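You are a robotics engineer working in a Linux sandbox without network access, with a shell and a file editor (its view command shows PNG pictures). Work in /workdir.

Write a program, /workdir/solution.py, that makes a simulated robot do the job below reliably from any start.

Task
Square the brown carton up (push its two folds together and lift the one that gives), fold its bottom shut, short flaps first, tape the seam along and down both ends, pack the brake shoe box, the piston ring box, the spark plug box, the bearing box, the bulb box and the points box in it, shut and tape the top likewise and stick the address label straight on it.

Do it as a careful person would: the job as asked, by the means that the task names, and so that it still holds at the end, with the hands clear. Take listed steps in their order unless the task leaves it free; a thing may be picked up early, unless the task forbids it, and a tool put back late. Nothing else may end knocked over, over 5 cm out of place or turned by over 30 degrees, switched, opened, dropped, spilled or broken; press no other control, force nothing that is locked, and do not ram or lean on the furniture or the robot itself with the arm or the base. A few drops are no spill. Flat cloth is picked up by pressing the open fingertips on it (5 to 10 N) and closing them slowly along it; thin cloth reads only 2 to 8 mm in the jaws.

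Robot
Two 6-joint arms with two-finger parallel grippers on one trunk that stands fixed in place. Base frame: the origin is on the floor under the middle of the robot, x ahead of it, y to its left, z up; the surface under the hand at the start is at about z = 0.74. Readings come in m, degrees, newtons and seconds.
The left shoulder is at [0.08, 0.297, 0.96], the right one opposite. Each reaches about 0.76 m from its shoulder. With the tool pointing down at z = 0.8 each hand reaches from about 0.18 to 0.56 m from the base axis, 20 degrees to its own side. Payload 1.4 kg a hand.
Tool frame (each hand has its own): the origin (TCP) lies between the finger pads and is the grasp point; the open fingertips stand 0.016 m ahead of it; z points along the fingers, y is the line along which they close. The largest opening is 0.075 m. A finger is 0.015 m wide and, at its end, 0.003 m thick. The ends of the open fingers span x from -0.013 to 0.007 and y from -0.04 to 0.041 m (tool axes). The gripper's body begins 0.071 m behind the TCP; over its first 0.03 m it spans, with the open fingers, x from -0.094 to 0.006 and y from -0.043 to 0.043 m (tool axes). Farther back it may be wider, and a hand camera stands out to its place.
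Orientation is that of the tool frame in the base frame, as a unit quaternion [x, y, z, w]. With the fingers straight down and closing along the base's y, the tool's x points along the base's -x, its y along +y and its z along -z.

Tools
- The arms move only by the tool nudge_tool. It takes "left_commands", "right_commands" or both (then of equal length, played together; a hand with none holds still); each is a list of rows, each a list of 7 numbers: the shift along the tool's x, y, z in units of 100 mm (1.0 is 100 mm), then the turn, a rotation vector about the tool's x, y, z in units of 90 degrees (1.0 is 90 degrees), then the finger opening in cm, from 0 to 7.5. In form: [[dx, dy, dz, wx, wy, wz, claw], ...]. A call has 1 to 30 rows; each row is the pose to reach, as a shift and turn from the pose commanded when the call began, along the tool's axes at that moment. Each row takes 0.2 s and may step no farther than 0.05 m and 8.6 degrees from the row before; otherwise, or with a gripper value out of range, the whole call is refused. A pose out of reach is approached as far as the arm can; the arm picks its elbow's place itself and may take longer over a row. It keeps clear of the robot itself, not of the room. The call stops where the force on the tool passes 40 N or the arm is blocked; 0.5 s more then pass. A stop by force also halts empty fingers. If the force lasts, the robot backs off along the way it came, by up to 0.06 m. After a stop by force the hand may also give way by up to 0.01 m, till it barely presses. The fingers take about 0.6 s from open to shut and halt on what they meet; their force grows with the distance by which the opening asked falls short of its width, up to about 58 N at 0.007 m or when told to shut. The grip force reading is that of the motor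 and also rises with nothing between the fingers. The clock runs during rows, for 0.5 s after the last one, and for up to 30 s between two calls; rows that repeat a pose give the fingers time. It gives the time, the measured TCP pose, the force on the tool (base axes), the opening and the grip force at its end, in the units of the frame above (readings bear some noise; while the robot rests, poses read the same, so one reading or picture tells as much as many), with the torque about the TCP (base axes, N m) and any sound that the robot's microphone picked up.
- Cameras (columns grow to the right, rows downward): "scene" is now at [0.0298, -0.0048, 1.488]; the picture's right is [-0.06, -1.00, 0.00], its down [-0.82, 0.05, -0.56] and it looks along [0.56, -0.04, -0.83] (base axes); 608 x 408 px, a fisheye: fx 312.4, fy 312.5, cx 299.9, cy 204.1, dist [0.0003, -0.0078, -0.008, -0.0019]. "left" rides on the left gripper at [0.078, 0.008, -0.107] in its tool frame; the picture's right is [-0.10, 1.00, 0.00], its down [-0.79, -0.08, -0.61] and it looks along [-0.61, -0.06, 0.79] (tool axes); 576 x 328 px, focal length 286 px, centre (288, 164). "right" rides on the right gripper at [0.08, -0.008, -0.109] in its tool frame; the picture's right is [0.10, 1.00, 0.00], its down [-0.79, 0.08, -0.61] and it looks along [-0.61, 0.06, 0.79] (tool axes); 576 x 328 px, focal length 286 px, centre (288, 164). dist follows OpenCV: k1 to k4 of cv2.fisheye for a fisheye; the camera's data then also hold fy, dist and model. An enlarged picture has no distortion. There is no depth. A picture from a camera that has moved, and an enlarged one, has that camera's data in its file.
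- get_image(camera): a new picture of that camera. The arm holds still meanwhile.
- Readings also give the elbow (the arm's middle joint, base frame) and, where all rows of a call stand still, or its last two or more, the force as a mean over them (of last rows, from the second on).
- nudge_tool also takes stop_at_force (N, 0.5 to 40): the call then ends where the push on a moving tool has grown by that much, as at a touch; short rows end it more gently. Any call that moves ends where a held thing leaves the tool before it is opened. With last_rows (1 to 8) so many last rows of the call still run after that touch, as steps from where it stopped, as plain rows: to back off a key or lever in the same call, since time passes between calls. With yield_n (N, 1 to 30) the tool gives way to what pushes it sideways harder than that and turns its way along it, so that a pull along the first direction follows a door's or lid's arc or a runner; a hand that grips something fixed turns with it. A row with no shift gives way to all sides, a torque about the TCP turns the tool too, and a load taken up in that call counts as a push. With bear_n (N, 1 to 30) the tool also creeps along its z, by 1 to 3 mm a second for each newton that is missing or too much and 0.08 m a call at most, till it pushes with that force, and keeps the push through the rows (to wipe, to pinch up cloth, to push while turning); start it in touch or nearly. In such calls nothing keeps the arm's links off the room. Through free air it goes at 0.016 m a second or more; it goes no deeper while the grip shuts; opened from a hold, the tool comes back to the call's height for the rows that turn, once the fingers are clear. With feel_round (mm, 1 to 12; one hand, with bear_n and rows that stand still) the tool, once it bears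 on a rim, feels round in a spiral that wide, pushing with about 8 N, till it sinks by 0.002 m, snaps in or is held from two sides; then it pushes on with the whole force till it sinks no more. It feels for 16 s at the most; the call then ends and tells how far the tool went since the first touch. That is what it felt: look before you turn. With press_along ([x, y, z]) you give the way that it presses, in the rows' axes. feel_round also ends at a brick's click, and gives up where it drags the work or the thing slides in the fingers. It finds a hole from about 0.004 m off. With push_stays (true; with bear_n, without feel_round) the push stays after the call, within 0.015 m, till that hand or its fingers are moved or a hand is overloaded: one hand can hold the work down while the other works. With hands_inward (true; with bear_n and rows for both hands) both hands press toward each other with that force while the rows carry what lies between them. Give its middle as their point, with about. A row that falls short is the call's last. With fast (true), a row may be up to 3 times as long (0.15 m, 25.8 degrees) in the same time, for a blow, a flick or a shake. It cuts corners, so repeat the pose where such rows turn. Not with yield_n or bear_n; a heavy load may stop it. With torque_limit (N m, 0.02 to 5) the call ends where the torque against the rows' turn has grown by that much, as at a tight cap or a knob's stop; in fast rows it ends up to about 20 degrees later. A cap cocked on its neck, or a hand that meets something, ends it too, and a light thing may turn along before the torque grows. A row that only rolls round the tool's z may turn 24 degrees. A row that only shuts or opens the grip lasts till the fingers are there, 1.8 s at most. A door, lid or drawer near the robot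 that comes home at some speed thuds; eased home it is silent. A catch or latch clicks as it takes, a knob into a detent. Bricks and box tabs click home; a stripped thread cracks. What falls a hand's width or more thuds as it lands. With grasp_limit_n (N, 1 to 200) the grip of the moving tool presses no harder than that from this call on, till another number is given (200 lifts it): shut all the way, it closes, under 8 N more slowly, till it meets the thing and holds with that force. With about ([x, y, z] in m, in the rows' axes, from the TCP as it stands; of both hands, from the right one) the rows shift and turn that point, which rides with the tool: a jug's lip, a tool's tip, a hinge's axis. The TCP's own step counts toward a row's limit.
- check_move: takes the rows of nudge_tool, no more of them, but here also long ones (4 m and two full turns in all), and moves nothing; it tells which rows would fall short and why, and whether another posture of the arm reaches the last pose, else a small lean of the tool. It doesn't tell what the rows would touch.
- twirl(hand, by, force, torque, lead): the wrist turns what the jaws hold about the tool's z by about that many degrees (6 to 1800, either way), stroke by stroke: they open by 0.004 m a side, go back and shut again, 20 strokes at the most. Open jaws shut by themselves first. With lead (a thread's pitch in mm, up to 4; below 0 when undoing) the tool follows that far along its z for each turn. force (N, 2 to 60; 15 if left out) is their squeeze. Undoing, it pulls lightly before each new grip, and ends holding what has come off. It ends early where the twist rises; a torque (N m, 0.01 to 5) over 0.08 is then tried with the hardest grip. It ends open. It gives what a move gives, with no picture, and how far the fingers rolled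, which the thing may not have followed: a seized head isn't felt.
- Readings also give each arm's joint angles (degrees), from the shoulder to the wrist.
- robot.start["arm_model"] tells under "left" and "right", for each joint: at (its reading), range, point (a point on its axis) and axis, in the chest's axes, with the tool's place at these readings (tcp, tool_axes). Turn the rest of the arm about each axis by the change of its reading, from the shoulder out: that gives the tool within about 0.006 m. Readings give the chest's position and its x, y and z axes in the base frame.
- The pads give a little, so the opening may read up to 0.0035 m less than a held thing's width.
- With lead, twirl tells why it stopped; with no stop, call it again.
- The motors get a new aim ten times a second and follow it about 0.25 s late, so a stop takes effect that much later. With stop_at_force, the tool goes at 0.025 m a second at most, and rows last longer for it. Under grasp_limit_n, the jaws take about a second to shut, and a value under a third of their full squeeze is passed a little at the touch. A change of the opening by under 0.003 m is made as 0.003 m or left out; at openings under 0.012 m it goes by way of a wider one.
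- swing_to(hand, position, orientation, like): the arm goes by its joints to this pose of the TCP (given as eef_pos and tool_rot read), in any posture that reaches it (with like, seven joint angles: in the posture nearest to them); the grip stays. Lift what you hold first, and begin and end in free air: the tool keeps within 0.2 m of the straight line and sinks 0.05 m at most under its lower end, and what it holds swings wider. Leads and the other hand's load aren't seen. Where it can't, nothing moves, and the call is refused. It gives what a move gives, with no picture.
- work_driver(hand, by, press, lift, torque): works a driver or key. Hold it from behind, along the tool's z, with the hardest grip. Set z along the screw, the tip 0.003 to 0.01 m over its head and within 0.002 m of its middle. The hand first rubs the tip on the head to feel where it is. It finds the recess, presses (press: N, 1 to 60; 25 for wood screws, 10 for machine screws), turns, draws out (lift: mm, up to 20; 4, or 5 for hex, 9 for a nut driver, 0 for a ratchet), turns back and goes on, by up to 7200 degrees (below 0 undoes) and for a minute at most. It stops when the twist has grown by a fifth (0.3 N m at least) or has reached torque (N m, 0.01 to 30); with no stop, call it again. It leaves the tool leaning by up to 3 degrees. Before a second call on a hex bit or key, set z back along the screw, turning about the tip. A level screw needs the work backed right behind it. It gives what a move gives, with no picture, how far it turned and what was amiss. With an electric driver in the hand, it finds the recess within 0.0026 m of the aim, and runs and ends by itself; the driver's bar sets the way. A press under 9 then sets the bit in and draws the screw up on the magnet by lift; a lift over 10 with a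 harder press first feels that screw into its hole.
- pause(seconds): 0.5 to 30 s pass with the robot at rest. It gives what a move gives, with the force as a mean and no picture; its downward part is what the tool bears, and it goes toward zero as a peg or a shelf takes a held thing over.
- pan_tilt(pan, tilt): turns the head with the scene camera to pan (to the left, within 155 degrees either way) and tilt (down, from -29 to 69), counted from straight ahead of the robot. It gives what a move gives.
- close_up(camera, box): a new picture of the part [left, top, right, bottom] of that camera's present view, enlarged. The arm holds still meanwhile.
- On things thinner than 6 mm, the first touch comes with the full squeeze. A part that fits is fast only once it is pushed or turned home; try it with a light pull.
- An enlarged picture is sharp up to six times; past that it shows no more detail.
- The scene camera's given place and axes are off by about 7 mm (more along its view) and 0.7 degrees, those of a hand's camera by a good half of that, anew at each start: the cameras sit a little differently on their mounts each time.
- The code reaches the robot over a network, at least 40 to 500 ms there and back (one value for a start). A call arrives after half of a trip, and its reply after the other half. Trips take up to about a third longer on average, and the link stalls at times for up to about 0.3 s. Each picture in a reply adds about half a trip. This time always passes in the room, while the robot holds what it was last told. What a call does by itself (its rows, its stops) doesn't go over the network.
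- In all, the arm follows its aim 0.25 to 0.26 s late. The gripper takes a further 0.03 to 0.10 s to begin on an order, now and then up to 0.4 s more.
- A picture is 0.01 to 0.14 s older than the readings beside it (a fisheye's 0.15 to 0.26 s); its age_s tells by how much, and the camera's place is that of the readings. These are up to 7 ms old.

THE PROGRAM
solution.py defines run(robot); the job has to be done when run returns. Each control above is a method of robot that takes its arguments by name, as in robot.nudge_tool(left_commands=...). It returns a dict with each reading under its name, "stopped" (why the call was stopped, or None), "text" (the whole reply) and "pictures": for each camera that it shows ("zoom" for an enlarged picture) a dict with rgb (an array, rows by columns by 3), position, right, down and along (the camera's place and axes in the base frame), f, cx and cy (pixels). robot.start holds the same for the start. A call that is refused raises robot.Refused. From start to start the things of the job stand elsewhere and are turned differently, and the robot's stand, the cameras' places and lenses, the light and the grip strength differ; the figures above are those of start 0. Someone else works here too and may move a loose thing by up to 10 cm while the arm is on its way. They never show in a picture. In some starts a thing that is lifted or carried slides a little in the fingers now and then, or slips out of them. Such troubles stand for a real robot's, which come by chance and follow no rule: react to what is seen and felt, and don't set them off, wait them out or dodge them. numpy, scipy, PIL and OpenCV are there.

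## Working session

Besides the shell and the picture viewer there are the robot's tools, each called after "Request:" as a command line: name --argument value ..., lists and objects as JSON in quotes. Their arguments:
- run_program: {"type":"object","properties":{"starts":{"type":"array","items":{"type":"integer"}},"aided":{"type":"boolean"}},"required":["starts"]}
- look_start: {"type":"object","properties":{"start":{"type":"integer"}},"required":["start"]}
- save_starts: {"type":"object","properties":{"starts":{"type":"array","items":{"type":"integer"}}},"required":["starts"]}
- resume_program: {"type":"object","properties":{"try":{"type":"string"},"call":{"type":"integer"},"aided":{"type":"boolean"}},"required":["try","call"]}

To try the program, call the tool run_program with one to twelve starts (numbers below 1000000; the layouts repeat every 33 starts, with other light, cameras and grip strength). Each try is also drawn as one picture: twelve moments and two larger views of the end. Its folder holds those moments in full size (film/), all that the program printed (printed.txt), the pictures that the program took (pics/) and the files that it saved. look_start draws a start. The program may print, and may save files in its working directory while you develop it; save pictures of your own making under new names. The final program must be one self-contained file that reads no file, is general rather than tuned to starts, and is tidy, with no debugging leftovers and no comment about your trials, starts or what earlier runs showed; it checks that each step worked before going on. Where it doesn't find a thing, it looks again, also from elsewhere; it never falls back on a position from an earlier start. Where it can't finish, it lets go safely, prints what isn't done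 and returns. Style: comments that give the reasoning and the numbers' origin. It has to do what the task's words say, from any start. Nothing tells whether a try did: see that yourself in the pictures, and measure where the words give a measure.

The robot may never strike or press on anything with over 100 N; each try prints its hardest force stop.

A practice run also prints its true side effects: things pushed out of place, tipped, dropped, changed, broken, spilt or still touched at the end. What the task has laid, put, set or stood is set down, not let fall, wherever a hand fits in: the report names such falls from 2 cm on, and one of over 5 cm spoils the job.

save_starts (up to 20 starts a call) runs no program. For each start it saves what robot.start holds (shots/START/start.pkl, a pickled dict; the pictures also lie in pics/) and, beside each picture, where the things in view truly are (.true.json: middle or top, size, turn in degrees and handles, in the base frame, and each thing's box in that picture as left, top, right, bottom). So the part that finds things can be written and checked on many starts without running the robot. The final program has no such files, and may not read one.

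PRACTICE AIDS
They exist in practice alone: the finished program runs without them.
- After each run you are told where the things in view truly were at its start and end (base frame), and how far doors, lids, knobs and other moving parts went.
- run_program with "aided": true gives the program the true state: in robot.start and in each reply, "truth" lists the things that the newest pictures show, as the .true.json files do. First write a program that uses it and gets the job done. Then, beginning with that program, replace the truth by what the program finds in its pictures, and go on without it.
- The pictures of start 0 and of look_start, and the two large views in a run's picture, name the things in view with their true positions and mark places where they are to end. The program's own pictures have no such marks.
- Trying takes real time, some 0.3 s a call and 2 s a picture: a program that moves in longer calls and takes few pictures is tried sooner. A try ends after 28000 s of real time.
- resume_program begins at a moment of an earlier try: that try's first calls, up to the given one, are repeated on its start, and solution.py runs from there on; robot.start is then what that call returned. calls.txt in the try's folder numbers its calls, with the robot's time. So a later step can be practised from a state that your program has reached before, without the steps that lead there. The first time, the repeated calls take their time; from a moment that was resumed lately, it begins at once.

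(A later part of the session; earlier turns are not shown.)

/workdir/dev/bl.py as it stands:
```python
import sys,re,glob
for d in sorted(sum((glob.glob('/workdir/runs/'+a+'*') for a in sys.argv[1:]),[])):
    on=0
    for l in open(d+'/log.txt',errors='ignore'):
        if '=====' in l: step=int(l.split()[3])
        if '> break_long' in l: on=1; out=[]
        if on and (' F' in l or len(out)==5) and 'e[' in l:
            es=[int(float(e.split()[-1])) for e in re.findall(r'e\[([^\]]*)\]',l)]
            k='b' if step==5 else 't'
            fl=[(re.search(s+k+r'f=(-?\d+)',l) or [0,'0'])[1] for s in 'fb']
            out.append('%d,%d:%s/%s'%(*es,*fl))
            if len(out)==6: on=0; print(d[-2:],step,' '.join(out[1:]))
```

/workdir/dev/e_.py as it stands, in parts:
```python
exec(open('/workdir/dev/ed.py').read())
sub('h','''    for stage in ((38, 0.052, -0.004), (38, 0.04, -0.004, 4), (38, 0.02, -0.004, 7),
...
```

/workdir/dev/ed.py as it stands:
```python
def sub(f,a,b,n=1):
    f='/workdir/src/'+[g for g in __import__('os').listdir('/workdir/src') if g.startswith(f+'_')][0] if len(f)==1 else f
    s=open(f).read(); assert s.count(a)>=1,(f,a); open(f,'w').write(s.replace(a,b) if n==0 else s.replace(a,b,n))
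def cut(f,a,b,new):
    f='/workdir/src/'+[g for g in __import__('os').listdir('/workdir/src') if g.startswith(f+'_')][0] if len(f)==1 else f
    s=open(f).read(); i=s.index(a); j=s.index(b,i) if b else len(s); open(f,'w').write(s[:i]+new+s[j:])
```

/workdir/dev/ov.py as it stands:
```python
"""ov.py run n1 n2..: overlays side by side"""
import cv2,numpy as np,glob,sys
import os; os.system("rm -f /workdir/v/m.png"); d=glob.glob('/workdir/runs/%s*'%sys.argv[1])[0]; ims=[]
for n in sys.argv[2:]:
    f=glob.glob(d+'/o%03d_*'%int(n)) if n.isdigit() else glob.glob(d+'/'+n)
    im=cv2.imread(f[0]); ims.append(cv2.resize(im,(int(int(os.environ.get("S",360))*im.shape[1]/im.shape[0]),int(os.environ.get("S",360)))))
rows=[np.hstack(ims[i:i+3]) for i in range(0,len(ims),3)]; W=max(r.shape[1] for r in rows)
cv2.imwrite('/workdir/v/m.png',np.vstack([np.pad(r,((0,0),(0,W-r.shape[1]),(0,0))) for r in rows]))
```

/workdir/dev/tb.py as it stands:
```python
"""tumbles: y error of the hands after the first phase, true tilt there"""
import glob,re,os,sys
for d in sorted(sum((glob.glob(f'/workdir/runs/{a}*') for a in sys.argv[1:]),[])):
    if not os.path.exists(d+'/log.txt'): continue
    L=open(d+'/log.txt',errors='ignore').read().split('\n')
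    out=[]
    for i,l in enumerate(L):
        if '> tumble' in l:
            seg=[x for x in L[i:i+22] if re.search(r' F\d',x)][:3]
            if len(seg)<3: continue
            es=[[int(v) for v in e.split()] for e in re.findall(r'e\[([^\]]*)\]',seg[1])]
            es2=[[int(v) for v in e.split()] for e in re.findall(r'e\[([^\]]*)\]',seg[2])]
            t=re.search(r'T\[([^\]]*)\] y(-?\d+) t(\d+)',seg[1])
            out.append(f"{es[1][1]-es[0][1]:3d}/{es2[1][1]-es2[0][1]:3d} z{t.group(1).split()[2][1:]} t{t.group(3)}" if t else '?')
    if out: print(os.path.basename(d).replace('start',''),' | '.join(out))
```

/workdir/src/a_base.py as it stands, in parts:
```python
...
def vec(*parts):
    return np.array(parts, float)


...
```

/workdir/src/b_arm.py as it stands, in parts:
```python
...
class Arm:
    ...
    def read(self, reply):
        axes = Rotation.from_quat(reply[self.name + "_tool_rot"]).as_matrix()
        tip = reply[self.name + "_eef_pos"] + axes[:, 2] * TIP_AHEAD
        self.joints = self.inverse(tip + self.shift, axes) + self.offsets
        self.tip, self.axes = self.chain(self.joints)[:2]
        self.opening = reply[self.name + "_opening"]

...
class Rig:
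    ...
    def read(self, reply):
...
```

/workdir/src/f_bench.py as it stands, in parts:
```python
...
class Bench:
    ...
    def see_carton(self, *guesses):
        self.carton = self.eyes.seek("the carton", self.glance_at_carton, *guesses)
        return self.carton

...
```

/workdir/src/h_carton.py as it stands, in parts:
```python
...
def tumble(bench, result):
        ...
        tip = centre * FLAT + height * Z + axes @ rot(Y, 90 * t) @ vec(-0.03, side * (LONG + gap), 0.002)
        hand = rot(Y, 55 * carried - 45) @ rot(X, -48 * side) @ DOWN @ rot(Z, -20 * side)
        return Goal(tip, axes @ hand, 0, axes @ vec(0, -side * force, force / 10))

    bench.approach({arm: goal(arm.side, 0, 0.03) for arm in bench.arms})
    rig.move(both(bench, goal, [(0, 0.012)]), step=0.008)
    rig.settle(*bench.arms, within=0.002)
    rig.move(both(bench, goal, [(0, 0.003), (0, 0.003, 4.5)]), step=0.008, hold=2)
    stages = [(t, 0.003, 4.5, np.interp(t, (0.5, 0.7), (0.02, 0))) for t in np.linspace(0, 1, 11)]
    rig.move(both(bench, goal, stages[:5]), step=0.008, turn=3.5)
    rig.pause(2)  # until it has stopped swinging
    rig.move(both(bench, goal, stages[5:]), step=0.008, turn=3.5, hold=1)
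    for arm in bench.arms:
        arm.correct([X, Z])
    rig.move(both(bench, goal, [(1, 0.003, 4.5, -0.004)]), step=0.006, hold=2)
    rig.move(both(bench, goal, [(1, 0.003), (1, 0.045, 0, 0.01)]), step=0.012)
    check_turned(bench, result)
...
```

```bash
cd /workdir; grep -n "^def tumble" -A32 runs/117_start33/solution.py; for r in runs/0[89]* runs/10* runs/11*; do [ -f $r/solution.py ] && grep -A30 "^def tumble" $r/solution.py | grep -o "(0, 0.00[0-9], [0-9.]*)" | head -1 | sed "s|^|$(basename $r) |"; done | awk '{k=$2$3$4; if(k!=p) print; p=k}'; python dev/tb.py 09 10 | paste - - | cut -c1-140
```

```text
2122:def tumble(bench, result):
2123-    """Lift the carton, once its bottom is taped, between the fingertips of both hands, turn it a
2124-    quarter turn away from the robot and set it down. The hands turn by only 50 degrees; as they
2125-    hold it 3 cm before its middle, its weight does the rest."""
2126-    rig, start = bench.rig, bench.see_carton()
2127-    heights = vec(middle(start)[2], middle(result)[2]) - TABLE
2128-
2129-    def goal(side, t, gap, force=0, lift=0.0):
2130-        axes = rot(Z, lerp(start.yaw, result.yaw, t))
2131-        height = TABLE + lift + heights @ vec(cos(90 * t), sin(90 * t))  # of its lowest edge: lift
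2132-        centre = lerp(middle(start), middle(result), t) * FLAT + height * Z
2133-        tip = centre + axes @ rot(Y, 90 * t) @ vec(-0.03, side * (LONG + gap), 0.002)
2134-        hand = rot(Y, 50 * t - 45) @ rot(X, -48 * side) @ DOWN @ rot(Z, -20 * side)
2135-        return Goal(tip, axes @ hand, 0, axes @ vec(0, -side * force, force / 10))
2136-
2137-    bench.approach({arm: goal(arm.side, 0, 0.03) for arm in bench.arms})
2138-    rig.move(both(bench, goal, [(0, 0.012)]), step=0.008)
2139-    rig.settle(*bench.arms, within=0.002)
2140-    rig.move(both(bench, goal, [(0, 0.003), (0, 0.003, 4.5)]), step=0.008, hold=2)
2141-    rig.move(both(bench, goal, [(t, 0.003, 4.5, 0.02) for t in np.linspace(0, 1, 10)]),
2142-             step=0.008, turn=3.5, hold=1)
2143-    for arm in bench.arms:
2144-        arm.correct([X, Z])
2145-    rig.move(both(bench, goal, [(1, 0.003, 4.5, -0.004)]), step=0.006, hold=2)
2146-    rig.move(both(bench, goal, [(1, 0.003), (1, 0.045, 0, 0.01)]), step=0.012)
2147-    check_turned(bench, result)
2148-
2149-
2150-def stand_on_top(bench):
2151-    """From lying to standing on the edges of its top flaps."""
2152-    if isinstance(bench.see_carton(), Tube):
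2153-        square(bench)
2154-        place = replace(bench.carton, centre=bench.spot + vec(0.015, 0.01, 0), yaw=0)
080_start0 (0, 0.003, 4)
092_start43 (0, 0.003, 4.5)
090_35  45/ 50 z.742 t0	090_37  42/ 46 z.742 t0 |  44/ 58 z.742 t0
090_38 ?	090_40  41/ 52 z.742 t0 |  46/ 54 z.742 t0
090_43  35/ 42 z.742 t0 |  33/ 40 z.742 t0 |  38/ 46 z.742 t0	090_45 ? | ? |  42/ 46 z.742 t0 | ?
093_35   1/  1 z.907 t174 |   1/  1 z.822 t100	099_35   0/  1 z.908 t174 |   1/  2 z.792 t86
099_38   1/  1 z.898 t178 |  -1/  0 z.793 t85	099_43  -4/ -4 z.905 t176 |  -3/ -3 z.794 t86
099_47  -3/ -3 z.909 t174 |  -3/ -3 z.794 t83	106_34  -1/  0 z.909 t173 |   0/  0 z.794 t86
106_39  -2/ -1 z.905 t175 |  -1/  0 z.792 t88	106_47  -4/ -4 z.908 t177 |  -3/ -3 z.814 t96
```

```bash
cd /workdir; cat src/b_arm.py
```

```text
# ------------------------------------------------------------------------------------------- arms

# Joint ranges and link lengths are those of robot.start["arm_model"], less 2 degrees at each stop.
# The elbow (third joint) is straight at 13.8 degrees; bent to 24, it costs only 2 mm of reach.
JOINT_LOW = vec(-146, -86, 24, -86, 4, -116)
JOINT_HIGH = vec(171, 116, 173, 86, 176, 116)
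UPPER_ARM, FOREARM, FOREARM_KINK, WRIST_LINK = 0.264, 0.25224, 13.761, 0.074
TIP_AHEAD = 0.016  # the fingertips stand this far ahead of the TCP
TIP_TO_WRIST = vec(-0.044, 0, -0.1823)  # in tool axes
STIFFNESS = vec(80, 80, 80, 10, 10, 10)  # N m per radian: how the joints give under a steady push
WIDE, FULL_GRIP = 0.075, 200  # the largest opening; the grasp limit that stands for none
TOOL_DOWN = vec(0, 25, 105, 50, 90, 0)  # a posture in the middle of the work
STAND = Block(np.zeros(3), np.eye(3), vec(0.182, 0.45, 0.862))  # check_move keeps the hands out
FINGER_SPHERES, LINK_SPHERES = 42, 14  # of an arm's spheres, the first so many and the last
ARMS_APART = 0.06  # the robot stops a hand that comes within about 0.03 of the other arm's links


def slack(q):
    """Degrees left to the nearest joint stop; negative if a posture can't be taken."""
    return np.minimum(q - JOINT_LOW, JOINT_HIGH - q).min(-1)


@lru_cache
def hand_spheres(opening, camera_side):
    """The gripper in tool axes about the fingertips: wedge fingers, body, wrist, camera stalk."""
    spheres = []
    for z, back, thick in ((0, -0.006, 0.003), (-0.012, -0.015, 0.004), (-0.024, -0.025, 0.006),
                           (-0.036, -0.035, 0.01), (-0.049, -0.048, 0.014), (-0.061, -0.07, 0.019),
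                           (-0.072, -0.094, 0.023)):
        spheres += [(x, side * (opening / 2 + thick), z, 0)
                    for x in np.linspace(back, 0.006, 3) for side in (-1, 1)]
    for x, side in product((-0.094, -0.044, 0.006), (-1, 0, 1)):
        spheres += [(x, side * max(0.043, opening / 2 + 0.026), -0.082, 0),
                    (x, side * 0.043, -0.111, 0)]
    spheres += [(-0.044, 0, z, 0.03) for z in (-0.096, -0.126, -0.151)]
    spheres += [(0.086, 0.008 * camera_side, -0.138, 0.0135),
                (0.05, 0, -0.14, 0.007), (0.02, 0, -0.14, 0.007)]
    return np.array(spheres)


@dataclass
class Goal:
    """Where the fingertips are wanted, the opening (None keeps it), and the force to exert."""

    tip: np.ndarray
    axes: np.ndarray
    jaws: float = None
    push: np.ndarray = field(default_factory=lambda: np.zeros(3))

    def moved(self, by, **changes):
        return replace(self, tip=self.tip + by, **changes)


@dataclass
class Load:
    """What a hand holds, in tool axes about the fingertips."""

    name: str
    thing: object
    source: object = None  # the thing as it lay before, in the base frame
    width: float = 0.0  # between the jaws
    weight: float = 0.0
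    contact: np.ndarray = field(default_factory=lambda: np.zeros(3))  # where a push acts


class Arm:
    """Kinematics and state of one arm. Poses are those of the point between the fingertips."""

    def __init__(self, name):
        self.name = name
        self.side = 1 if name == "left" else -1
        self.base = vec(0.06, 0.3 * self.side, 0.96)
        self.flange = np.array([[1, 0, 0], [0, 0, -self.side], [0, self.side, 0]], float)
        self.trim = np.zeros(3)  # added to every aim, against friction and sag
        self.offsets, self.shift = np.zeros(6), np.zeros(3)  # true minus read: joints, base
        self.load = None
        self.tip = self.axes = self.joints = self.opening = None  # readings
        self.aim = self.sent = None  # the goal last asked for, and the pose sent for it

    def calibrate(self, offsets, shift):
        """Take joint offsets into account. The readings are nearly right with the tool pointing
        down, so the base is shifted to make up for the offsets there, and then by shift more."""
        self.offsets, self.shift = offsets, np.zeros(3)
        self.shift = shift + self.chain(TOOL_DOWN, raw=True)[0] - self.chain(TOOL_DOWN)[0]

    def read(self, reply):
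        axes = Rotation.from_quat(reply[self.name + "_tool_rot"]).as_matrix()
        tip = reply[self.name + "_eef_pos"] + axes[:, 2] * TIP_AHEAD
        self.joints = self.inverse(tip + self.shift, axes) + self.offsets
        self.tip, self.axes = self.chain(self.joints)[:2]
        self.opening = reply[self.name + "_opening"]

    def resync(self):
        """After a stop of either arm the robot takes the measured pose for the commanded one."""
        jaws = self.aim.jaws if self.aim else self.opening
        self.aim = Goal(self.tip, self.axes, jaws)
        self.sent = Goal(*self.chain(self.joints, raw=True)[:2], jaws)
        self.trim = np.zeros(3)

    def with_jaws(self, goal):
        return replace(goal, jaws=self.aim.jaws) if goal.jaws is None else goal

    def chain(self, q, raw=False):
        """For joint readings (one set or a stack): tip, tool axes, joint points and joint axes.
        With raw, as the robot itself reckons them."""
        base = self.base if raw else self.base + self.shift
        q = np.moveaxis(q if raw else q + self.offsets, -1, 0)
        swivel = rot(Z, -self.side * q[0])
        up, across = swivel[..., 2], swivel[..., 1]
        upper, fore, link = (swivel @ rot(Y, a) for a in
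                             (q[1], q[1] + q[2] - FOREARM_KINK, q[1] + q[2] + q[3]))
        shoulder = base + 0.02 * swivel[..., 0]
        elbow = shoulder + UPPER_ARM * upper[..., 2]
        cuff = elbow + FOREARM * fore[..., 2]
        wrist = cuff + WRIST_LINK * link[..., 2]
        axes = link @ rot(X, -self.side * q[4]) @ self.flange @ rot(Z, -self.side * q[5])
        points = [base + 0 * wrist, shoulder, elbow, cuff, wrist, wrist]
        hinges = [-self.side * up, across, across, across, -self.side * link[..., 0],
                  -self.side * axes[..., 2]]
        return wrist - axes @ TIP_TO_WRIST, axes, np.stack(points, -2), np.stack(hinges, -2)

    def inverse(self, tip, axes):
        """Joint readings for a pose or a stack. Out of reach, the elbow comes out below its range."""
        reach = tip + axes @ TIP_TO_WRIST - self.base - self.shift
        swivel = bearing(reach)
        local = rot(Z, -swivel) @ axes
        pitch = np.degrees(np.arctan2(local[..., 0, 2], local[..., 2, 2]))
        out = norm(reach[..., :2]) - 0.02 - WRIST_LINK * sin(pitch)
        up = reach[..., 2] - WRIST_LINK * cos(pitch)
        bend = (out**2 + up**2 - UPPER_ARM**2 - FOREARM**2) / (2 * UPPER_ARM * FOREARM)
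        elbow = np.degrees(np.arccos(np.clip(bend, -1, 1)))
        lift = np.degrees(np.arctan2(out, up)
                          - np.arctan2(FOREARM * sin(elbow), UPPER_ARM + FOREARM * cos(elbow)))
        elbow = elbow + FOREARM_KINK - 170 * np.maximum(0, bend - 1)
        wrist = np.degrees(np.arccos(np.clip(-self.side * local[..., 1, 2], -1, 1)))
        roll = bearing((rot(Y, -pitch) @ local)[..., 0, :])
        return np.stack([-self.side * swivel, lift, elbow, wrap(pitch - lift - elbow), wrist,
                         self.side * roll], -1) - self.offsets

    def solve(self, tip, axes):
        """Joint angles within range. If need be the tool leans, so that the tip stays on target."""
        q = self.inverse(tip, axes)
        start = np.clip(q, JOINT_LOW, JOINT_HIGH)
        if np.array_equal(q, start):
            return q

        def miss(joints):
            there, held, _, _ = self.chain(joints)
            return np.r_[(there - tip) * 1e4, turn_between(axes, held)]  # 1 mm counts as 10 degrees

        return least_squares(miss, start, bounds=(JOINT_LOW - 1e-6, JOINT_HIGH + 1e-6), xtol=1e-4).x

    def command(self, goal):
        """The pose to send, so that the soft joints end up at the goal and exert its push."""
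        q = self.solve(goal.tip + self.trim, goal.axes)
        tip, axes, points, hinges = self.chain(q)
        forces = [(tip, goal.push)]
        if self.load:
            forces = [(tip + axes @ self.load.contact, goal.push),
                      (tip + axes @ self.load.thing.centre, Z * self.load.weight)]
        torque = sum((hinges * np.cross(at - points, force)).sum(1) for at, force in forces)
        q = np.clip(q + np.degrees(torque / STIFFNESS), JOINT_LOW, JOINT_HIGH)
        return Goal(*self.chain(q, raw=True)[:2], goal.jaws)

    def spheres(self, q, opening=None):
        """The hand, its load and the links, for one or more postures."""
        tip, axes, points, hinges = self.chain(q)
        hand = hand_spheres(self.aim.jaws if opening is None else opening, self.side)
        if self.load:
            hand = np.vstack([hand, self.load.thing.points()])
        _, shoulder, elbow, cuff, wrist, _ = np.moveaxis(points, -2, 0)
        bend = elbow + 0.06 * np.cross(unit(cuff - elbow), hinges[..., 2, :])  # the forearm's kink
        links = [wrist, wrist + hinges[..., 4, :] * self.side * 0.05, cuff, elbow]
        links += [lerp(a, b, t) for a, b in ((cuff, bend), (elbow, shoulder))
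                  for t in (0.2, 0.4, 0.6, 0.8, 1)]
        centres = np.concatenate([tip[..., None, :] + hand[:, :3] @ np.swapaxes(axes, -1, -2),
                                  np.stack(links, -2)], -2)
        radii = np.r_[hand[:, 3], 0.035, 0.035, [0.046] * 7, [0.05] * 5]
        return np.concatenate([centres, centres[..., :1] * 0 + radii[:, None]], -1)

    def contact(self, pose=None):
        """The working point (the fingertips, or that of a held tool) in a pose or as read."""
        pose = pose or self
        return pose.tip + pose.axes @ self.load.contact if self.load else pose.tip

    def holding(self, place):
        """The goal that brings what is held to a place."""
        axes = place.axes @ self.load.thing.axes.T
        return Goal(place.centre - axes @ self.load.thing.centre, axes, 0)

    def holds(self):
        """The pads give, so the opening reads up to 3.5 mm less than the width."""
        return -0.007 < self.opening - self.load.width < 0.004

    def correct(self, along=np.eye(3), gain=0.7):
        """Trim away the present position error along those directions in which nothing touches."""
        error = self.contact(self.aim) - self.contact()
        for direction in along:
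            self.trim = self.trim + gain * direction * np.clip(error @ direction, -0.012, 0.012)
        self.trim = np.clip(self.trim, -0.02, 0.02)
        return max(abs(error @ direction) for direction in along)


class Rig:
    """Both arms: straight moves in contact, and planned moves through free air."""

    def __init__(self, robot):
        self.robot = robot
        self.left, self.right = self.arms = Arm("left"), Arm("right")
        self.heard = []
        self.adrift = False
        self.random = np.random.default_rng(0)
        self.read(robot.start)
        for arm in self.arms:
            arm.resync()

    def read(self, reply):
        if "left_eef_pos" in reply:
            for arm in self.arms:
                arm.read(reply)
        for line in reply["text"].splitlines():
            if line.startswith("heard:"):
                self.heard += line[6:].replace(",", " ").split()
        return reply

    def pause(self, seconds):
        self.read(self.robot.pause(seconds=seconds))

    def anchor(self, arm):
        """Rows are relative, and a stop leaves their origin some mm in doubt. This move is not."""
        pose = arm.sent
        self.read(self.robot.swing_to(
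            hand=arm.name, position=(pose.tip - TIP_AHEAD * pose.axes[:, 2]).tolist(),
            orientation=Rotation.from_matrix(pose.axes).as_quat().tolist()))

    def send(self, poses, **options):
        """Play lists of poses {arm: [Goal]} together, split into the rows and calls allowed."""
        rows = {arm: [arm.sent] for arm in poses}
        for k in range(len(next(iter(poses.values())))):
            legs = {arm: (rows[arm][-1], poses[arm][k]) for arm in poses}
            count = max(steps(*leg, 0.035, 7.5) for leg in legs.values())
            for arm, leg in legs.items():
                rows[arm] += [blend(*leg, (i + 1) / count) for i in range(count)]
        for first in range(1, len(next(iter(rows.values()))), 30):
            commands = {arm.name + "_commands": [row(arm.sent, p) for p in path[first:first + 30]]
                        for arm, path in rows.items()}
            reply = self.read(self.robot.nudge_tool(**commands, **options))
            for arm, path in rows.items():
                arm.sent = path[first:first + 30][-1]
            if reply["stopped"] or "out of reach" in reply["text"]:
                for arm in self.arms:
                    arm.resync()
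                self.adrift = True
                raise Trouble(reply["stopped"] or "a pose was out of reach")

    def move(self, paths, step=0.02, turn=6, hold=0, **options):
        """Straight lines through {arm: goal or list of goals}; step and turn are per 0.2 s row."""
        paths = {arm: path if isinstance(path, list) else [path] for arm, path in paths.items()}
        poses = {arm: [] for arm in paths}
        for goals in zip(*paths.values()):
            goals = [arm.with_jaws(goal) for arm, goal in zip(paths, goals)]
            count = max(steps(arm.aim, goal, step, turn) for arm, goal in zip(paths, goals))
            for arm, goal in zip(paths, goals):
                poses[arm] += [arm.command(blend(arm.aim, goal, (i + 1) / count))
                               for i in range(count)]
                arm.aim = goal
        self.send({arm: path + path[-1:] * hold for arm, path in poses.items()}, **options)

    def settle(self, *arms, within=0.0015):
        """Trim the arms onto their aims; they have to be in free air."""
        for _ in range(4):
            if max(arm.correct() for arm in arms) < within:
                break
            self.move({arm: arm.aim for arm in arms}, hold=1)

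    def grip(self, arms, force):
        """A row lasts until the fingers are there only if it changes nothing else."""
        self.move({arm: [arm.aim, replace(arm.aim, jaws=0)] for arm in arms}, hold=3,
                  grasp_limit_n=force)

    def release(self, arms, opening):
        self.move({arm: replace(arm.aim, jaws=opening) for arm in arms}, hold=4,
                  grasp_limit_n=FULL_GRIP)

    def other(self, arm):
        return self.right if arm is self.left else self.left

    def clearance(self, arm, q, things, opening=None):
        return self.gaps(arm, q, things, opening).min(0)

    def gaps(self, arm, q, things, opening):
        """The arm's distances to the table, each of the things, its stand and the other arm."""
        body = arm.spheres(q, opening)
        hand = body[..., :-LINK_SPHERES, :]
        gaps = [body[..., 2] - body[..., 3] - TABLE] + [thing.gap(body) for thing in things]
        gaps.append(STAND.gap(hand[..., :len(hand_spheres(0, arm.side)), :]))
        gaps.append(norm(hand[..., :2]) - hand[..., 3] - 0.09)  # the head's mast
        gaps.append(norm(hand[..., :2] - arm.base[:2]) - hand[..., 3] - 0.075)  # own shoulder
        gaps.append(apart(body, self.other(arm).spheres(self.other(arm).joints)[::2]))
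        return np.array([gap.min(-1) for gap in gaps])

    def route(self, arm, start, end, things, opening):
        """Postures from start to end that keep 2 cm off everything and 6 cm off the other arm, or
        less near the two ends."""
        ends = np.array([start, end])
        tips, gaps = arm.chain(ends)[0], self.gaps(arm, ends, things, opening)
        margins = np.r_[[0.02] * (len(gaps) - 1), ARMS_APART][:, None]

        def free(*corners):
            q = np.vstack([np.linspace(a, b, int(abs(b - a).max() / 2.5) + 2)
                           for a, b in zip(corners, corners[1:])])
            needed = (gaps[:, None] - 0.003 + 0.2 * cdist(arm.chain(q)[0], tips)).min(-1)
            return (self.gaps(arm, q, things, opening) >= np.minimum(needed, margins)).all()

        if free(start, end):
            return [start, end]
        # Grow a random tree from either end, each node kept as the path that leads to it.
        trees = [[[start]], [[end]]]
        for k in range(2000):
            own, other = trees[k % 2], trees[1 - k % 2]
            path = own[self.random.integers(len(own))]
            q = np.clip(path[-1] + self.random.normal(0, 1, 6) * vec(9, 9, 9, 12, 12, 15),
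                        JOINT_LOW, JOINT_HIGH)
            if free(path[-1], q):
                own.append(path + [q])
                nearest = min(other, key=lambda p: norm(p[-1] - q))
                if free(q, nearest[-1]):
                    return tightened((own[-1] + nearest[::-1])[::-1 if k % 2 else 1], free)
        raise Trouble(f"no free way for the {arm.name} arm")

    def way(self, arm, goal, things):
        """One posture a row on the way to a goal, no part of the hand faster than 0.14 m/s."""
        start, end = arm.solve(arm.aim.tip, arm.aim.axes), arm.solve(goal.tip, goal.axes)
        route = self.route(arm, start, end, things, max(goal.jaws, arm.aim.jaws))
        postures = []
        for a, b in zip(route, route[1:]):
            swept = norm(np.diff(arm.spheres(np.linspace(a, b, 5))[..., :3], axis=0)).sum(0).max()
            count = int(max(swept / 0.028, abs(b - a).max() / 7)) + 1
            postures += list(np.linspace(a, b, count + 1)[1:])
        return postures

    def travel(self, goals, things):
        """Go to {arm: goal} through free air; both at once unless they would come near each other."""
        goals = {arm: arm.with_jaws(goal) for arm, goal in goals.items()}
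        ways = {arm: self.way(arm, goal, things) for arm, goal in goals.items()}
        count = max(map(len, ways.values())) + 1
        ways = {arm: way + way[-1:] * (count - len(way)) for arm, way in ways.items()}
        if len(ways) == 2:
            bodies = zip(*(arm.spheres(np.array(way)) for arm, way in ways.items()))
            gaps = [apart(a, b).min() for a, b in bodies]
            if min(gaps) < min(ARMS_APART, gaps[0], gaps[-1]) - 0.003:
                for arm, goal in goals.items():
                    self.travel({arm: goal}, things)
                return
        for arm, goal in goals.items():
            arm.aim, arm.trim = goal, np.zeros(3)
        self.send({arm: [arm.command(Goal(*arm.chain(q)[:2], arm.aim.jaws)) for q in way]
                   for arm, way in ways.items()})


def tightened(path, free):
    """A path with its needless corners left out, and the others drawn in, joint by joint."""
    for share in (1, 0.5, 0.25):
        for k in range(len(path) - 2, 0, -1):
            before, after = path[k - 1], path[k + 1]
            if free(before, after):
                del path[k]
                continue
            for joint in np.eye(6):
                nearer = lerp(path[k], (before + after) / 2, share * joint)
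                if free(before, nearer, after):
                    path[k] = nearer
    return path


def apart(spheres, others):
    """Distances between two arms, less 0.012 for the parts that the spheres leave out."""
    distances = cdist(spheres[..., :3].reshape(-1, 3), others[:, :3]) - others[:, 3]
    return distances.min(1).reshape(spheres.shape[:-1]) - spheres[..., 3] - 0.012


def steps(a, b, step, turn):
    """How many rows it takes from one goal to the next; a force builds up by 3 N a row."""
    return int(max(norm(b.tip - a.tip) / step, norm(turn_between(a.axes, b.axes)) / turn,
                   norm(b.push - a.push) / 3) - 1e-6) + 1


def blend(a, b, t):
    return Goal(lerp(a.tip, b.tip, t), a.axes @ turned(turn_between(a.axes, b.axes) * t), b.jaws,
                lerp(a.push, b.push, t))


def row(origin, pose):
    """A pose as a row of nudge_tool: the TCP's shift in 0.1 m, the turn in 90 degrees, cm."""
    shift = pose.tip - origin.tip - (pose.axes[:, 2] - origin.axes[:, 2]) * TIP_AHEAD
    return [*(shift @ origin.axes * 10).tolist(),
            *(turn_between(origin.axes, pose.axes) / 90).tolist(),
            float(np.clip(pose.jaws, 0, WIDE) * 100)]
```

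```bash
cd /workdir/dev; cat > s_.py <<'E'
exec(open('/workdir/dev/ed.py').read())
sub('h','''    rig, start = bench.rig, bench.see_carton()
    heights =''','''    rig, start = bench.rig, bench.see_carton()
    pinch = 6  # N; the joints' friction may take half of it
    heights =''')
sub('h','(0, 0.003, 4.5)]','(0, 0.003, pinch)]')
sub('h','(t, 0.003, 4.5, np','(t, 0.003, pinch, np')
sub('h','(1, 0.003, 4.5, -0.004)','(1, 0.003, pinch, -0.004)')
E
python s_.py; python mk.py +2 125_start67:7 125_start69:7; cat mk.py
```

```text
125_start67 resume at call 392
125_start69 resume at call 398
"""mk.py [last|+n] [run:first ...]: build solution.py with the wrapper; 'final' builds it plain"""
import os,sys,glob,pickle,zlib,base64
src=''.join(open(f).read() for f in sorted(glob.glob('/workdir/src/[a-w]_*.py'))); a=sys.argv[1:]
if a[:1]!=['final']:
    last=a[0] if a else '99'; sts={}
    for x in a[1:]:
        run,first=x.split(':'); first=int(first); d=sorted(glob.glob(f'/workdir/runs/{run}*'))[0]
        ck=pickle.load(open(f'{d}/ck{first:02d}.pkl','rb'))
        t=[float(l.split()[1]) for l in open(d+'/log.txt') if f'===== {first} ' in l][0]
        sts[t]=(first,first+int(last) if last[0]=='+' else int(last),base64.b64encode(zlib.compress(pickle.dumps(ck))).decode()); print(os.path.basename(d),'resume at call',ck[0])
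    if os.environ.get('X'): src+=open(os.environ['X']).read()
    src+=f'\nTRACE={os.environ.get("TRACE","").split()}\nFIRST,LAST,TRIES,STATES=0,{int(last)},{os.environ.get("TR",0)},{sts!r}\n'+open('/workdir/dev/wrap.py').read()
open('/workdir/solution.py','w').write(src); compile(src,'s','exec')
```

Request:
resume_program --try "125_start67" --call 392 --aided true

```text
start 67: the program ran to its end; ended at 847 s after 57 calls; force stops 0; side effects: none; picture: runs/126_start67/film.png
truly, at the start (base frame, m): brown carton middle [0.464, -0.03, 0.742], turned -92.0 degrees; brake shoe box middle [0.685, 0.282, 0.758], turned 124.0 degrees; brown carton inside top [0.419, -0.029, 0.818], turned -92.0 degrees; piston ring box middle [0.565, 0.125, 0.749], turned -173.0 degrees; spark plug box middle [0.354, 0.273, 0.753], turned -62.0 degrees; bearing box middle [0.577, 0.387, 0.751], turned -117.0 degrees; bulb box middle [0.522, 0.276, 0.759], turned 149.0 degrees; points box middle [0.453, 0.138, 0.752], turned -100.0 degrees; address label middle [0.588, -0.538, 0.815], turned -98.0 degrees; brown carton front bottom flap middle [0.375, -0.028, 0.742], turned to 0.0 degrees (shut 90.0, open 0.0); brown carton back bottom flap middle [0.37, -0.177, 0.751], turned to 0.0 degrees (shut 90.0, open 0.0); brown carton left bottom flap middle [0.38, 0.007, 0.748], turned to 0.0 degrees (shut 90.0, open 0.0); brown carton back wall middle [0.459, -0.18, 0.751], turned to 178.0 degrees (shut 90.0, open 0.0); brown carton left wall middle [0.465, 0.005, 0.748], turned to 2.0 degrees (shut 90.0, open 0.0); brown carton left top flap middle [0.55, 0.002, 0.748], turned to 0.0 degrees (shut 90.0, open 0.0); brown carton front top flap middle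 [0.552, -0.033, 0.742], turned to 0.0 degrees (shut 90.0, open 0.0)
truly, at the end (base frame, m): brown carton middle [0.465, 0.084, 0.792], turned -92.0 degrees; brake shoe box middle [0.685, 0.282, 0.758], turned 124.0 degrees; brown carton inside top [0.388, 0.087, 0.748], turned -92.0 degrees; piston ring box middle [0.579, 0.289, 0.749], turned 179.0 degrees; spark plug box middle [0.427, 0.379, 0.753], turned 14.0 degrees; bearing box middle [0.577, 0.387, 0.751], turned -117.0 degrees; bulb box middle [0.369, 0.301, 0.759], turned -174.0 degrees; points box middle [0.368, 0.44, 0.752], turned -151.0 degrees; address label middle [0.588, -0.538, 0.815], turned -98.0 degrees; brown carton left top flap middle [0.392, 0.196, 0.877], turned to 0.1 degrees (shut 90.0, open 0.0); brown carton right top flap middle [0.384, -0.028, 0.877], turned to -0.0 degrees (shut 90.0, open 0.0); red tape gun middle [0.358, -0.3, 0.769], turned -62.0 degrees; steel plate middle [0.443, 0.54, 0.753], turned -80.0 degrees; brown carton left wall middle [0.392, 0.196, 0.792], turned to 87.4 degrees (shut 90.0, open 0.0); brown carton front top flap middle [0.464, 0.084, 0.881], turned to 1.0 degrees (shut 90.0, open 0.0); plate rest middle [0.518, 0.54, 0.746], turned -90.0 degrees
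truly, parts that move: brown carton front bottom flap turns from 90 (shut) to 0 (open) degrees: 0 at the start, -0.8 to 90.4 on the way, 90.3 at the end; brown carton back bottom flap turns from 90 (shut) to 0 (open) degrees: 0 at the start, -1.6 to 90.3 on the way, 90.3 at the end; brown carton left bottom flap turns from 90 (shut) to 0 (open) degrees: 0 at the start, 0 to 154.7 on the way, 89.9 at the end; brown carton back wall turns from 90 (shut) to 0 (open) degrees: 178 at the start, 45 to 178 on the way, 92.6 at the end; brown carton left wall turns from 90 (shut) to 0 (open) degrees: 2 at the start, 2 to 135 on the way, 87.4 at the end; brown carton left top flap turns from 90 (shut) to 0 (open) degrees: 0 at the start, 0 to 0.1 on the way, 0.1 at the end; brown carton front top flap turns from 90 (shut) to 0 (open) degrees: 0 at the start, -1.4 to 1.4 on the way, 1 at the end; brown carton back top flap turns from 90 (shut) to 0 (open) degrees: 0 at the start, 0 to 2 on the way, 0.9 at the end
calls 449 t 846.7 real 583
```

```bash
cd /workdir; python dev/tb.py 126; C=150 dev/m 126_start67 400 450 | grep -A9 "> tumble" | cut -c1-150 | grep "F6\|carton"; grep -a " F6" runs/126_start67/log.txt | sed 's/.*| //' | cut -c1-40
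```

```text
126_67   1/  1 z.966 t166 |   1/  3 z.867 t114
416 carton Carton [.432 .027 -.25 -3. 90. 90. 90. 90.] T[.432 .03 .866] y-1 t90
422 carton Carton [.432 .027 -0.5 -2.812 90. 90. 90. 90.] T[.432 .03 .866] y-1 t90
435 carton Tube [.424 .014 .25 97.] T[.503 .033 .895] y1 t180
438 carton Tube [.424 .014 .25 97.] T[.503 .033 .895] y1 t180
442 l [.393 .138 .821] e[0 0 1] F6 r [.395 -.09 .823] e[1 1 3] F6 
443 l [.352 .175 .872] e[0 -1 -2] F6 r [.357 -.054 .874] e[6 0 0] F6 
445 l [.395 .197 .827] e[3 2 5] F6 r [.39 -.03 .835] e[-2 5 12] F6 
T[0.432 0.029 0.867] y0 t90 bbf=90 fbf=9
T[0.441 0.035 0.966] y2 t166 bbf=90 fbf=
T[0.501 0.033 0.895] y1 t180 bbf=90 fbf=
T[0.501 0.033 0.895] y1 t180 bbf=90 fbf=
T[0.503 0.029 0.895] y1 t180 bbf=90 fbf=
T[0.512 0.064 0.867] y0 t114 bbf=90 fbf=
T[0.541 0.081 0.792] y-2 t90 bbf=90 fbf=
T[0.541 0.081 0.792] y-2 t90 bbf=90 fbf=
```

Request:
resume_program --try "125_start69" --call 398 --aided true

```text
start 69: the program ran to its end; ended at 863 s after 53 calls; force stops 0; side effects: none; picture: runs/127_start69/film.png
truly, at the start (base frame, m): brown carton middle [0.374, -0.062, 0.742], turned -84.0 degrees; brake shoe box middle [0.549, 0.357, 0.758], turned 19.0 degrees; brown carton inside top [0.33, -0.066, 0.818], turned -84.0 degrees; piston ring box middle [0.587, -0.079, 0.749], turned -34.0 degrees; spark plug box middle [0.572, 0.099, 0.753], turned 75.0 degrees; bearing box middle [0.323, 0.129, 0.751], turned -61.0 degrees; bulb box middle [0.381, 0.272, 0.759], turned 143.0 degrees; points box middle [0.636, 0.175, 0.752], turned -84.0 degrees; address label middle [0.489, -0.538, 0.815], turned -86.0 degrees; brown carton left bottom flap middle [0.286, -0.035, 0.748], turned to 0.0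 degrees (shut 90.0, open 0.0); brown carton left wall middle [0.371, -0.027, 0.748], turned to 2.0 degrees (shut 90.0, open 0.0); brown carton front bottom flap middle [0.286, -0.07, 0.742], turned to 0.0 degrees (shut 90.0, open 0.0); brown carton left top flap middle [0.455, -0.018, 0.748], turned to 0.0 degrees (shut 90.0, open 0.0); brown carton back bottom flap middle [0.301, -0.22, 0.751], turned to 0.0 degrees (shut 90.0, open 0.0); brown carton front top flap middle [0.463, -0.053, 0.742], turned to 0.0 degrees (shut 90.0, open 0.0); brown carton back wall middle [0.389, -0.211, 0.751], turned to 178.0 degrees (shut 90.0, open 0.0)
truly, at the end (base frame, m): brown carton middle [0.467, 0.085, 0.792], turned -90.0 degrees; brake shoe box middle [0.549, 0.357, 0.758], turned 19.0 degrees; brown carton inside top [0.39, 0.085, 0.748], turned -90.0 degrees; piston ring box middle [0.305, 0.351, 0.749], turned 74.0 degrees; spark plug box middle [0.518, 0.425, 0.753], turned 13.0 degrees; bearing box middle [0.419, 0.379, 0.751], turned 13.0 degrees; bulb box middle [0.373, 0.277, 0.759], turned 149.0 degrees; points box middle [0.352, 0.419, 0.752], turned -151.0 degrees; address label middle [0.489, -0.538, 0.815], turned -86.0 degrees; brown carton left top flap middle [0.391, 0.194, 0.877], turned to 0.3 degrees (shut 90.0, open 0.0); brown carton right top flap middle [0.39, -0.03, 0.877], turned to -0.0 degrees (shut 90.0, open 0.0); brown carton front top flap middle [0.467, 0.085, 0.881], turned to 0.2 degrees (shut 90.0, open 0.0); red tape gun middle [0.332, -0.365, 0.769], turned -109.0 degrees; brown carton left wall middle [0.391, 0.194, 0.792], turned to 87.4 degrees (shut 90.0, open 0.0); steel plate middle [0.393, 0.54, 0.753], turned -80.0 degrees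; plate rest middle [0.468, 0.54, 0.746], turned -90.0 degrees
truly, parts that move: brown carton left bottom flap turns from 90 (shut) to 0 (open) degrees: 0 at the start, 0 to 156 on the way, 89.9 at the end; brown carton left wall turns from 90 (shut) to 0 (open) degrees: 2 at the start, 2 to 135 on the way, 87.4 at the end; brown carton front bottom flap turns from 90 (shut) to 0 (open) degrees: 0 at the start, -0.6 to 90.4 on the way, 90.2 at the end; brown carton left top flap turns from 90 (shut) to 0 (open) degrees: 0 at the start, 0 to 0.3 on the way, 0.3 at the end; brown carton back bottom flap turns from 90 (shut) to 0 (open) degrees: 0 at the start, -0.8 to 90.3 on the way, 90.3 at the end; brown carton front top flap turns from 90 (shut) to 0 (open) degrees: 0 at the start, -0.5 to 1.8 on the way, 0.2 at the end; brown carton back wall turns from 90 (shut) to 0 (open) degrees: 178 at the start, 45 to 178 on the way, 92.6 at the end; brown carton back top flap turns from 90 (shut) to 0 (open) degrees: 0 at the start, 0 to 2.9 on the way, 1 at the end
calls 451 t 862.8 real 693
```

```bash
cd /workdir; python dev/tb.py 127; cat src/d_things.py; python dev/bl.py 125_start57 | head -30
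```

```text
127_69   1/  1 z.959 t172 |   0/  2 z.863 t113
# ----------------------------------------------------------------------------------------- things

# The carton, measured between its fold lines: half its length, half its width, its walls' height
# and its flaps' length. Its own x runs across it and its y along the seam.
LONG, SHORT, WALL, FLAP = 0.1115, 0.0765, 0.101, 0.075
CARD = 0.004  # thickness: by so much the short flaps are hinged below the long ones
FOLD = 2 * SHORT - CARD  # from crease to crease of a short wall
SIDES = np.array([X, Y, -X, -Y])  # far, left, near, right while the carton's yaw is 0
FAR_SIDE, LEFT_SIDE, NEAR_SIDE, RIGHT_SIDE = range(4)

BOXES = {  # colour; length, width and height
    "brake shoe box": ("blue", vec(0.11, 0.052, 0.036)),
    "bulb box": ("grey", vec(0.07, 0.04, 0.038)),
    "spark plug box": ("yellow", vec(0.09, 0.026, 0.026)),
    "points box": ("orange", vec(0.055, 0.038, 0.024)),
    "bearing box": ("green", vec(0.054, 0.054, 0.022)),
    "piston ring box": ("red", vec(0.056, 0.056, 0.018)),
}
GUN, LABEL = "tape gun", "label"
LABEL_HALF, LABEL_HEIGHT = vec(0.057, 0.038, 0), 0.815  # its x points from the free end inwards


@dataclass
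class Tube:
    """The carton lying on a long wall. At a rise of 0 degrees it is flat, at 90 it is square."""

    centre: np.ndarray  # of the wall that it lies on, at z = 0
    yaw: float
    rise: float
    taped: bool = False  # its far end is shut
    scales = (0.006, 0.006, 4, 8)

    @property
    def axes(self):
        return rot(Z, self.yaw)

    def at(self, across, along, z):
        return self.centre + self.axes @ vec(across, along, z)

    def numbers(self):
        return np.r_[self.centre[:2], self.yaw, self.rise]

    def having(self, p):
        return replace(self, centre=vec(p[0], p[1], 0), yaw=p[2], rise=np.clip(p[3], 0, 150))

    def parts(self):
        layers = ((0, TABLE), (-FOLD * cos(self.rise), TABLE + 2 * CARD + FOLD * sin(self.rise)))
        ends = (-WALL / 2 - FLAP, WALL / 2 + (CARD if self.taped else FLAP))
        return [self.centre + vec(*((x, y + shift, z) for x in ends for y in (-LONG, LONG)
                                    for shift, z in layers)) @ self.axes.T]

    def blocks(self):
        local = self.parts()[0] @ self.axes
        return [Block(self.axes @ local.mean(0), self.axes, np.ptp(local, axis=0) / 2)]


@dataclass
class Carton:
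    """The carton standing: inverted, on the edges of its top flaps, or upright on its bottom."""

    centre: np.ndarray  # at z = 0
    yaw: float
    inverted: bool
    flaps: np.ndarray = field(default_factory=lambda: np.zeros(4))  # by side: 0 open, 90 shut
    skew: float = 0.0  # degrees out of square
    taped: bool = False  # its upper end is shut for good
    scales = (0.006, 0.006, 4, 3, 20, 20, 20, 20)

    @property
    def axes(self):
        return rot(Z, self.yaw)

    @property
    def top(self):
        """The height of the long flaps' hinges."""
        return TABLE + WALL + (FLAP + 0.001 if self.inverted else 0.002)

    def at(self, across, along, above):
        return self.centre + self.axes @ vec(across, along, self.top + above)

    def numbers(self):
        return np.r_[self.centre[:2], self.yaw, self.skew, self.flaps]

    def having(self, p):
        return replace(self, centre=vec(p[0], p[1], 0), yaw=p[2], skew=p[3],
                       flaps=self.flaps if self.taped else np.clip(p[4:], -60, 90))

    def flap(self, side, angle):
        """The middle of a flap's hinge, and as axes its outer normal, hinge and way to its edge."""
        out = self.axes @ SIDES[side]
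        along = np.cross(Z, out)
        hinge = self.at(*SIDES[side, :2] * (SHORT, LONG), -CARD * (side % 2))
        return hinge, rot(along, -angle) @ np.column_stack([out, along, Z])

    def blocks(self):
        height = (self.top - TABLE) / 2
        blocks = [Block(self.at(0, 0, -height), self.axes, vec(SHORT, LONG, height))]
        for side, angle in enumerate(self.flaps):
            hinge, axes = self.flap(side, angle)
            half = vec(CARD / 4, (SHORT if side % 2 else LONG) - 0.002, FLAP / 2)
            blocks.append(Block(hinge + axes[:, 2] * FLAP / 2, axes, half))
        return blocks

    def parts(self):
        shear = np.outer(self.axes[:, 0], self.axes[:, 1]) * sin(self.skew)
        corners = [block.corners() for block in self.blocks()]
        return [points + (points - self.centre) @ shear for points in corners]


@dataclass
class Gun:
    """The tape gun. Its x runs from the handle to the roller and its z along the roll's axle."""

    origin: np.ndarray
    axes: np.ndarray
    HEIGHT = TABLE + 0.029  # of the origin while it lies on its side
    WEIGHT, CENTRE = 4.3, vec(0.04, 0, 0)  # from the joint torques while it is held
    ROLL, ROLL_RADIUS = vec(0.036, 0.01, 0), 0.055
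    ROLLER, ROLLER_RADIUS = vec(0.1415, -0.05, 0), 0.012
    HANDLE = 0.025  # its width
    GRIP = vec(-0.05, -0.016, 0)  # on the handle, as near the roll as the fingers can go
    SPHERES = vec(*[(x, -0.016, 0, 0.016) for x in np.linspace(-0.14, -0.04, 6)],
                  *[(*(vec(0.036, 0.01, 0) + 0.029 * heading(a)), 0.028) for a in range(0, 360, 45)],
                  *[(0.1415, -0.05, z, 0.012) for z in (-0.016, 0, 0.016)],
                  *[(0.11, -0.025, z, 0.017) for z in (-0.011, 0.011)])

    @property
    def centre(self):
        return self.at(self.CENTRE)

    def at(self, point):
        return self.origin + self.axes @ point

    def blocks(self):
        return [Block(self.at(centre), self.axes, vec(*half)) for centre, half in (
            ((-0.0875, -0.016, 0), (0.066, 0.0125, 0.012)), (self.ROLL, (0.05, 0.05, 0.027)),
            ((0.12, -0.035, 0), (0.033, 0.028, 0.027)))]

    def parts(self):
        """What shows red or orange: the handle and the roll."""
        rim = self.ROLL + self.ROLL_RADIUS * rot(Z, np.arange(0, 360, 15))[:, :, 0]
        roll = np.vstack([rim + 0.025 * Z, rim - 0.025 * Z])
        return [self.blocks()[0].corners(), self.origin + roll @ self.axes.T]

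    def band(self):
        """The tape, 0.048 wide, on its way from the roll round the roller."""
        rim = self.ROLLER + self.ROLLER_RADIUS * rot(Z, np.arange(0, 360, 45))[:, :, 0]
        edge = np.vstack([rim, self.ROLL + self.ROLL_RADIUS * X])
        return self.origin + np.vstack([edge + 0.024 * Z, edge - 0.024 * Z]) @ self.axes.T

    def points(self):
        return placed(self.SPHERES, self.origin, self.axes)


def lying(point, yaw, half):
    """A block that lies on the table."""
    return Block(vec(point[0], point[1], TABLE + half[2]), rot(Z, yaw), half)


def yaw_of(thing):
    return bearing(thing.axes[:, 0])


def shifted(before, now, distance=0.012, angle=6, period=180):
    """Whether a thing has left its place by more than two sightings of it differ."""
    return (norm((now.centre - before.centre)[:2]) > distance
            or abs(wrap(yaw_of(now) - yaw_of(before), period)) > angle)


def wall_at(y):
    return Block(vec(0.5, y - 0.2, 1), np.eye(3), vec(1, 0.2, 1))


def feeder_of(label):
    """The feeder under the label: 0.12 square, with the label's near end overhanging by 0.024."""
    return lying(label.centre + 0.026 * label.axes[:, 0], yaw_of(label), vec(0.059, 0.06, 0.0375))


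57 5 9,4:38/22 0,2:41/48 9,14:54/65 4,11:67/79 -15,-22:36/44
57 11 7,9:30/28 1,1:47/41 10,12:64/57 2,8:80/69 -11,-24:44/38
```

```bash
cd /workdir/dev; cat > s_.py <<'E'
exec(open('/workdir/dev/ed.py').read())
sub('d','''        return replace(self, centre=vec(p[0], p[1], 0), yaw=p[2], rise=np.clip(p[3], 0, 150))''','''        return replace(self, centre=vec(p[0], p[1], 0), yaw=p[2],
                       rise=self.rise if self.taped else np.clip(p[3], 0, 150))''')
sub('h',"pinch = 6  # N; the joints' friction may take half of it","pinch = 7  # N, of which the joints' friction may take half; the carton weighs 1 N")
sub('h',"force / 10))","0.5 * force / pinch))")
E
python s_.py; cd ..; for s in 57 62 68; do echo "-- $s"; grep -a -B1 "PRINT a long flap" runs/125_start$s/log.txt | grep -v "^--" | sed -E 's/ +/ /g' | cut -c1-200; done
```

```text
-- 57
255 479.0 carton Carton [ 0.403 0.027 66. -3.562 25. 90. 50. 90. ] T[0.402 0.028 0.866] y67 t90 bbf=52 fbf=49 lbf=90 rbf=90 rw=88
255 479.0 PRINT a long flap has sprung back; trying again
268 503.9 carton Carton [ 0.402 0.026 66.25 -3.188 23.75 88.75 57.5 90. ] T[0.401 0.027 0.866] y67 t90 bbf=53 fbf=52 lbf=90 rbf=90 rw=88
268 503.9 PRINT a long flap has sprung back; trying again
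284 531.9 carton Carton [ 0.401 0.026 66. -3.938 25. 90. 55. 90. ] T[0.401 0.027 0.866] y67 t90 bbf=53 fbf=53 lbf=90 rbf=90 rw=88
284 531.9 PRINT a long flap has sprung back; trying again
300 559.9 carton Carton [ 0.401 0.025 66. -3.938 25. 90. 57.5 90. ] T[0.4 0.026 0.866] y67 t90 bbf=53 fbf=53 lbf=90 rbf=90 rw=88
300 559.9 PRINT a long flap has sprung back; trying again
-- 62
319 622.7 carton Carton [ 0.4 0.031 63.75 -3.75 25. 90. 60. 90. ] T[0.399 0.033 0.866] y64 t90 bbf=52 fbf=52 lbf=91 rbf=93 rw=87
319 622.7 PRINT a long flap has sprung back; trying again
332 648.5 carton Carton [ 0.401 0.033 63.75 -3.75 25. 90. 61.25 90. ] T[0.399 0.035 0.866] y64 t90 bbf=53 fbf=53 lbf=91 rbf=93 rw=87
332 648.5 PRINT a long flap has sprung back; trying again
348 677.7 carton Carton [ 0.399 0.034 63.5 -3.562 25. 90. 60. 90. ] T[0.399 0.035 0.866] y64 t90 bbf=53 fbf=53 lbf=91 rbf=93 rw=87
348 677.7 PRINT a long flap has sprung back; trying again
-- 68
693 1252.4 carton Carton [ 0.452 0.075 58.75 -0.562 8.75 90. 37.5 90. ] T[0.535 0.207 0.792] y59 t90 bbf=90 btf=37 fbf=90 ftf=9 lbf=90 ltf=90 rbf=90 rtf=85 rw=87
693 1252.4 PRINT a long flap has not given way; trying again
```

```bash
cd /workdir; S=480 python dev/ov.py 125_start57 255 268
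```

```text
(no output)
```

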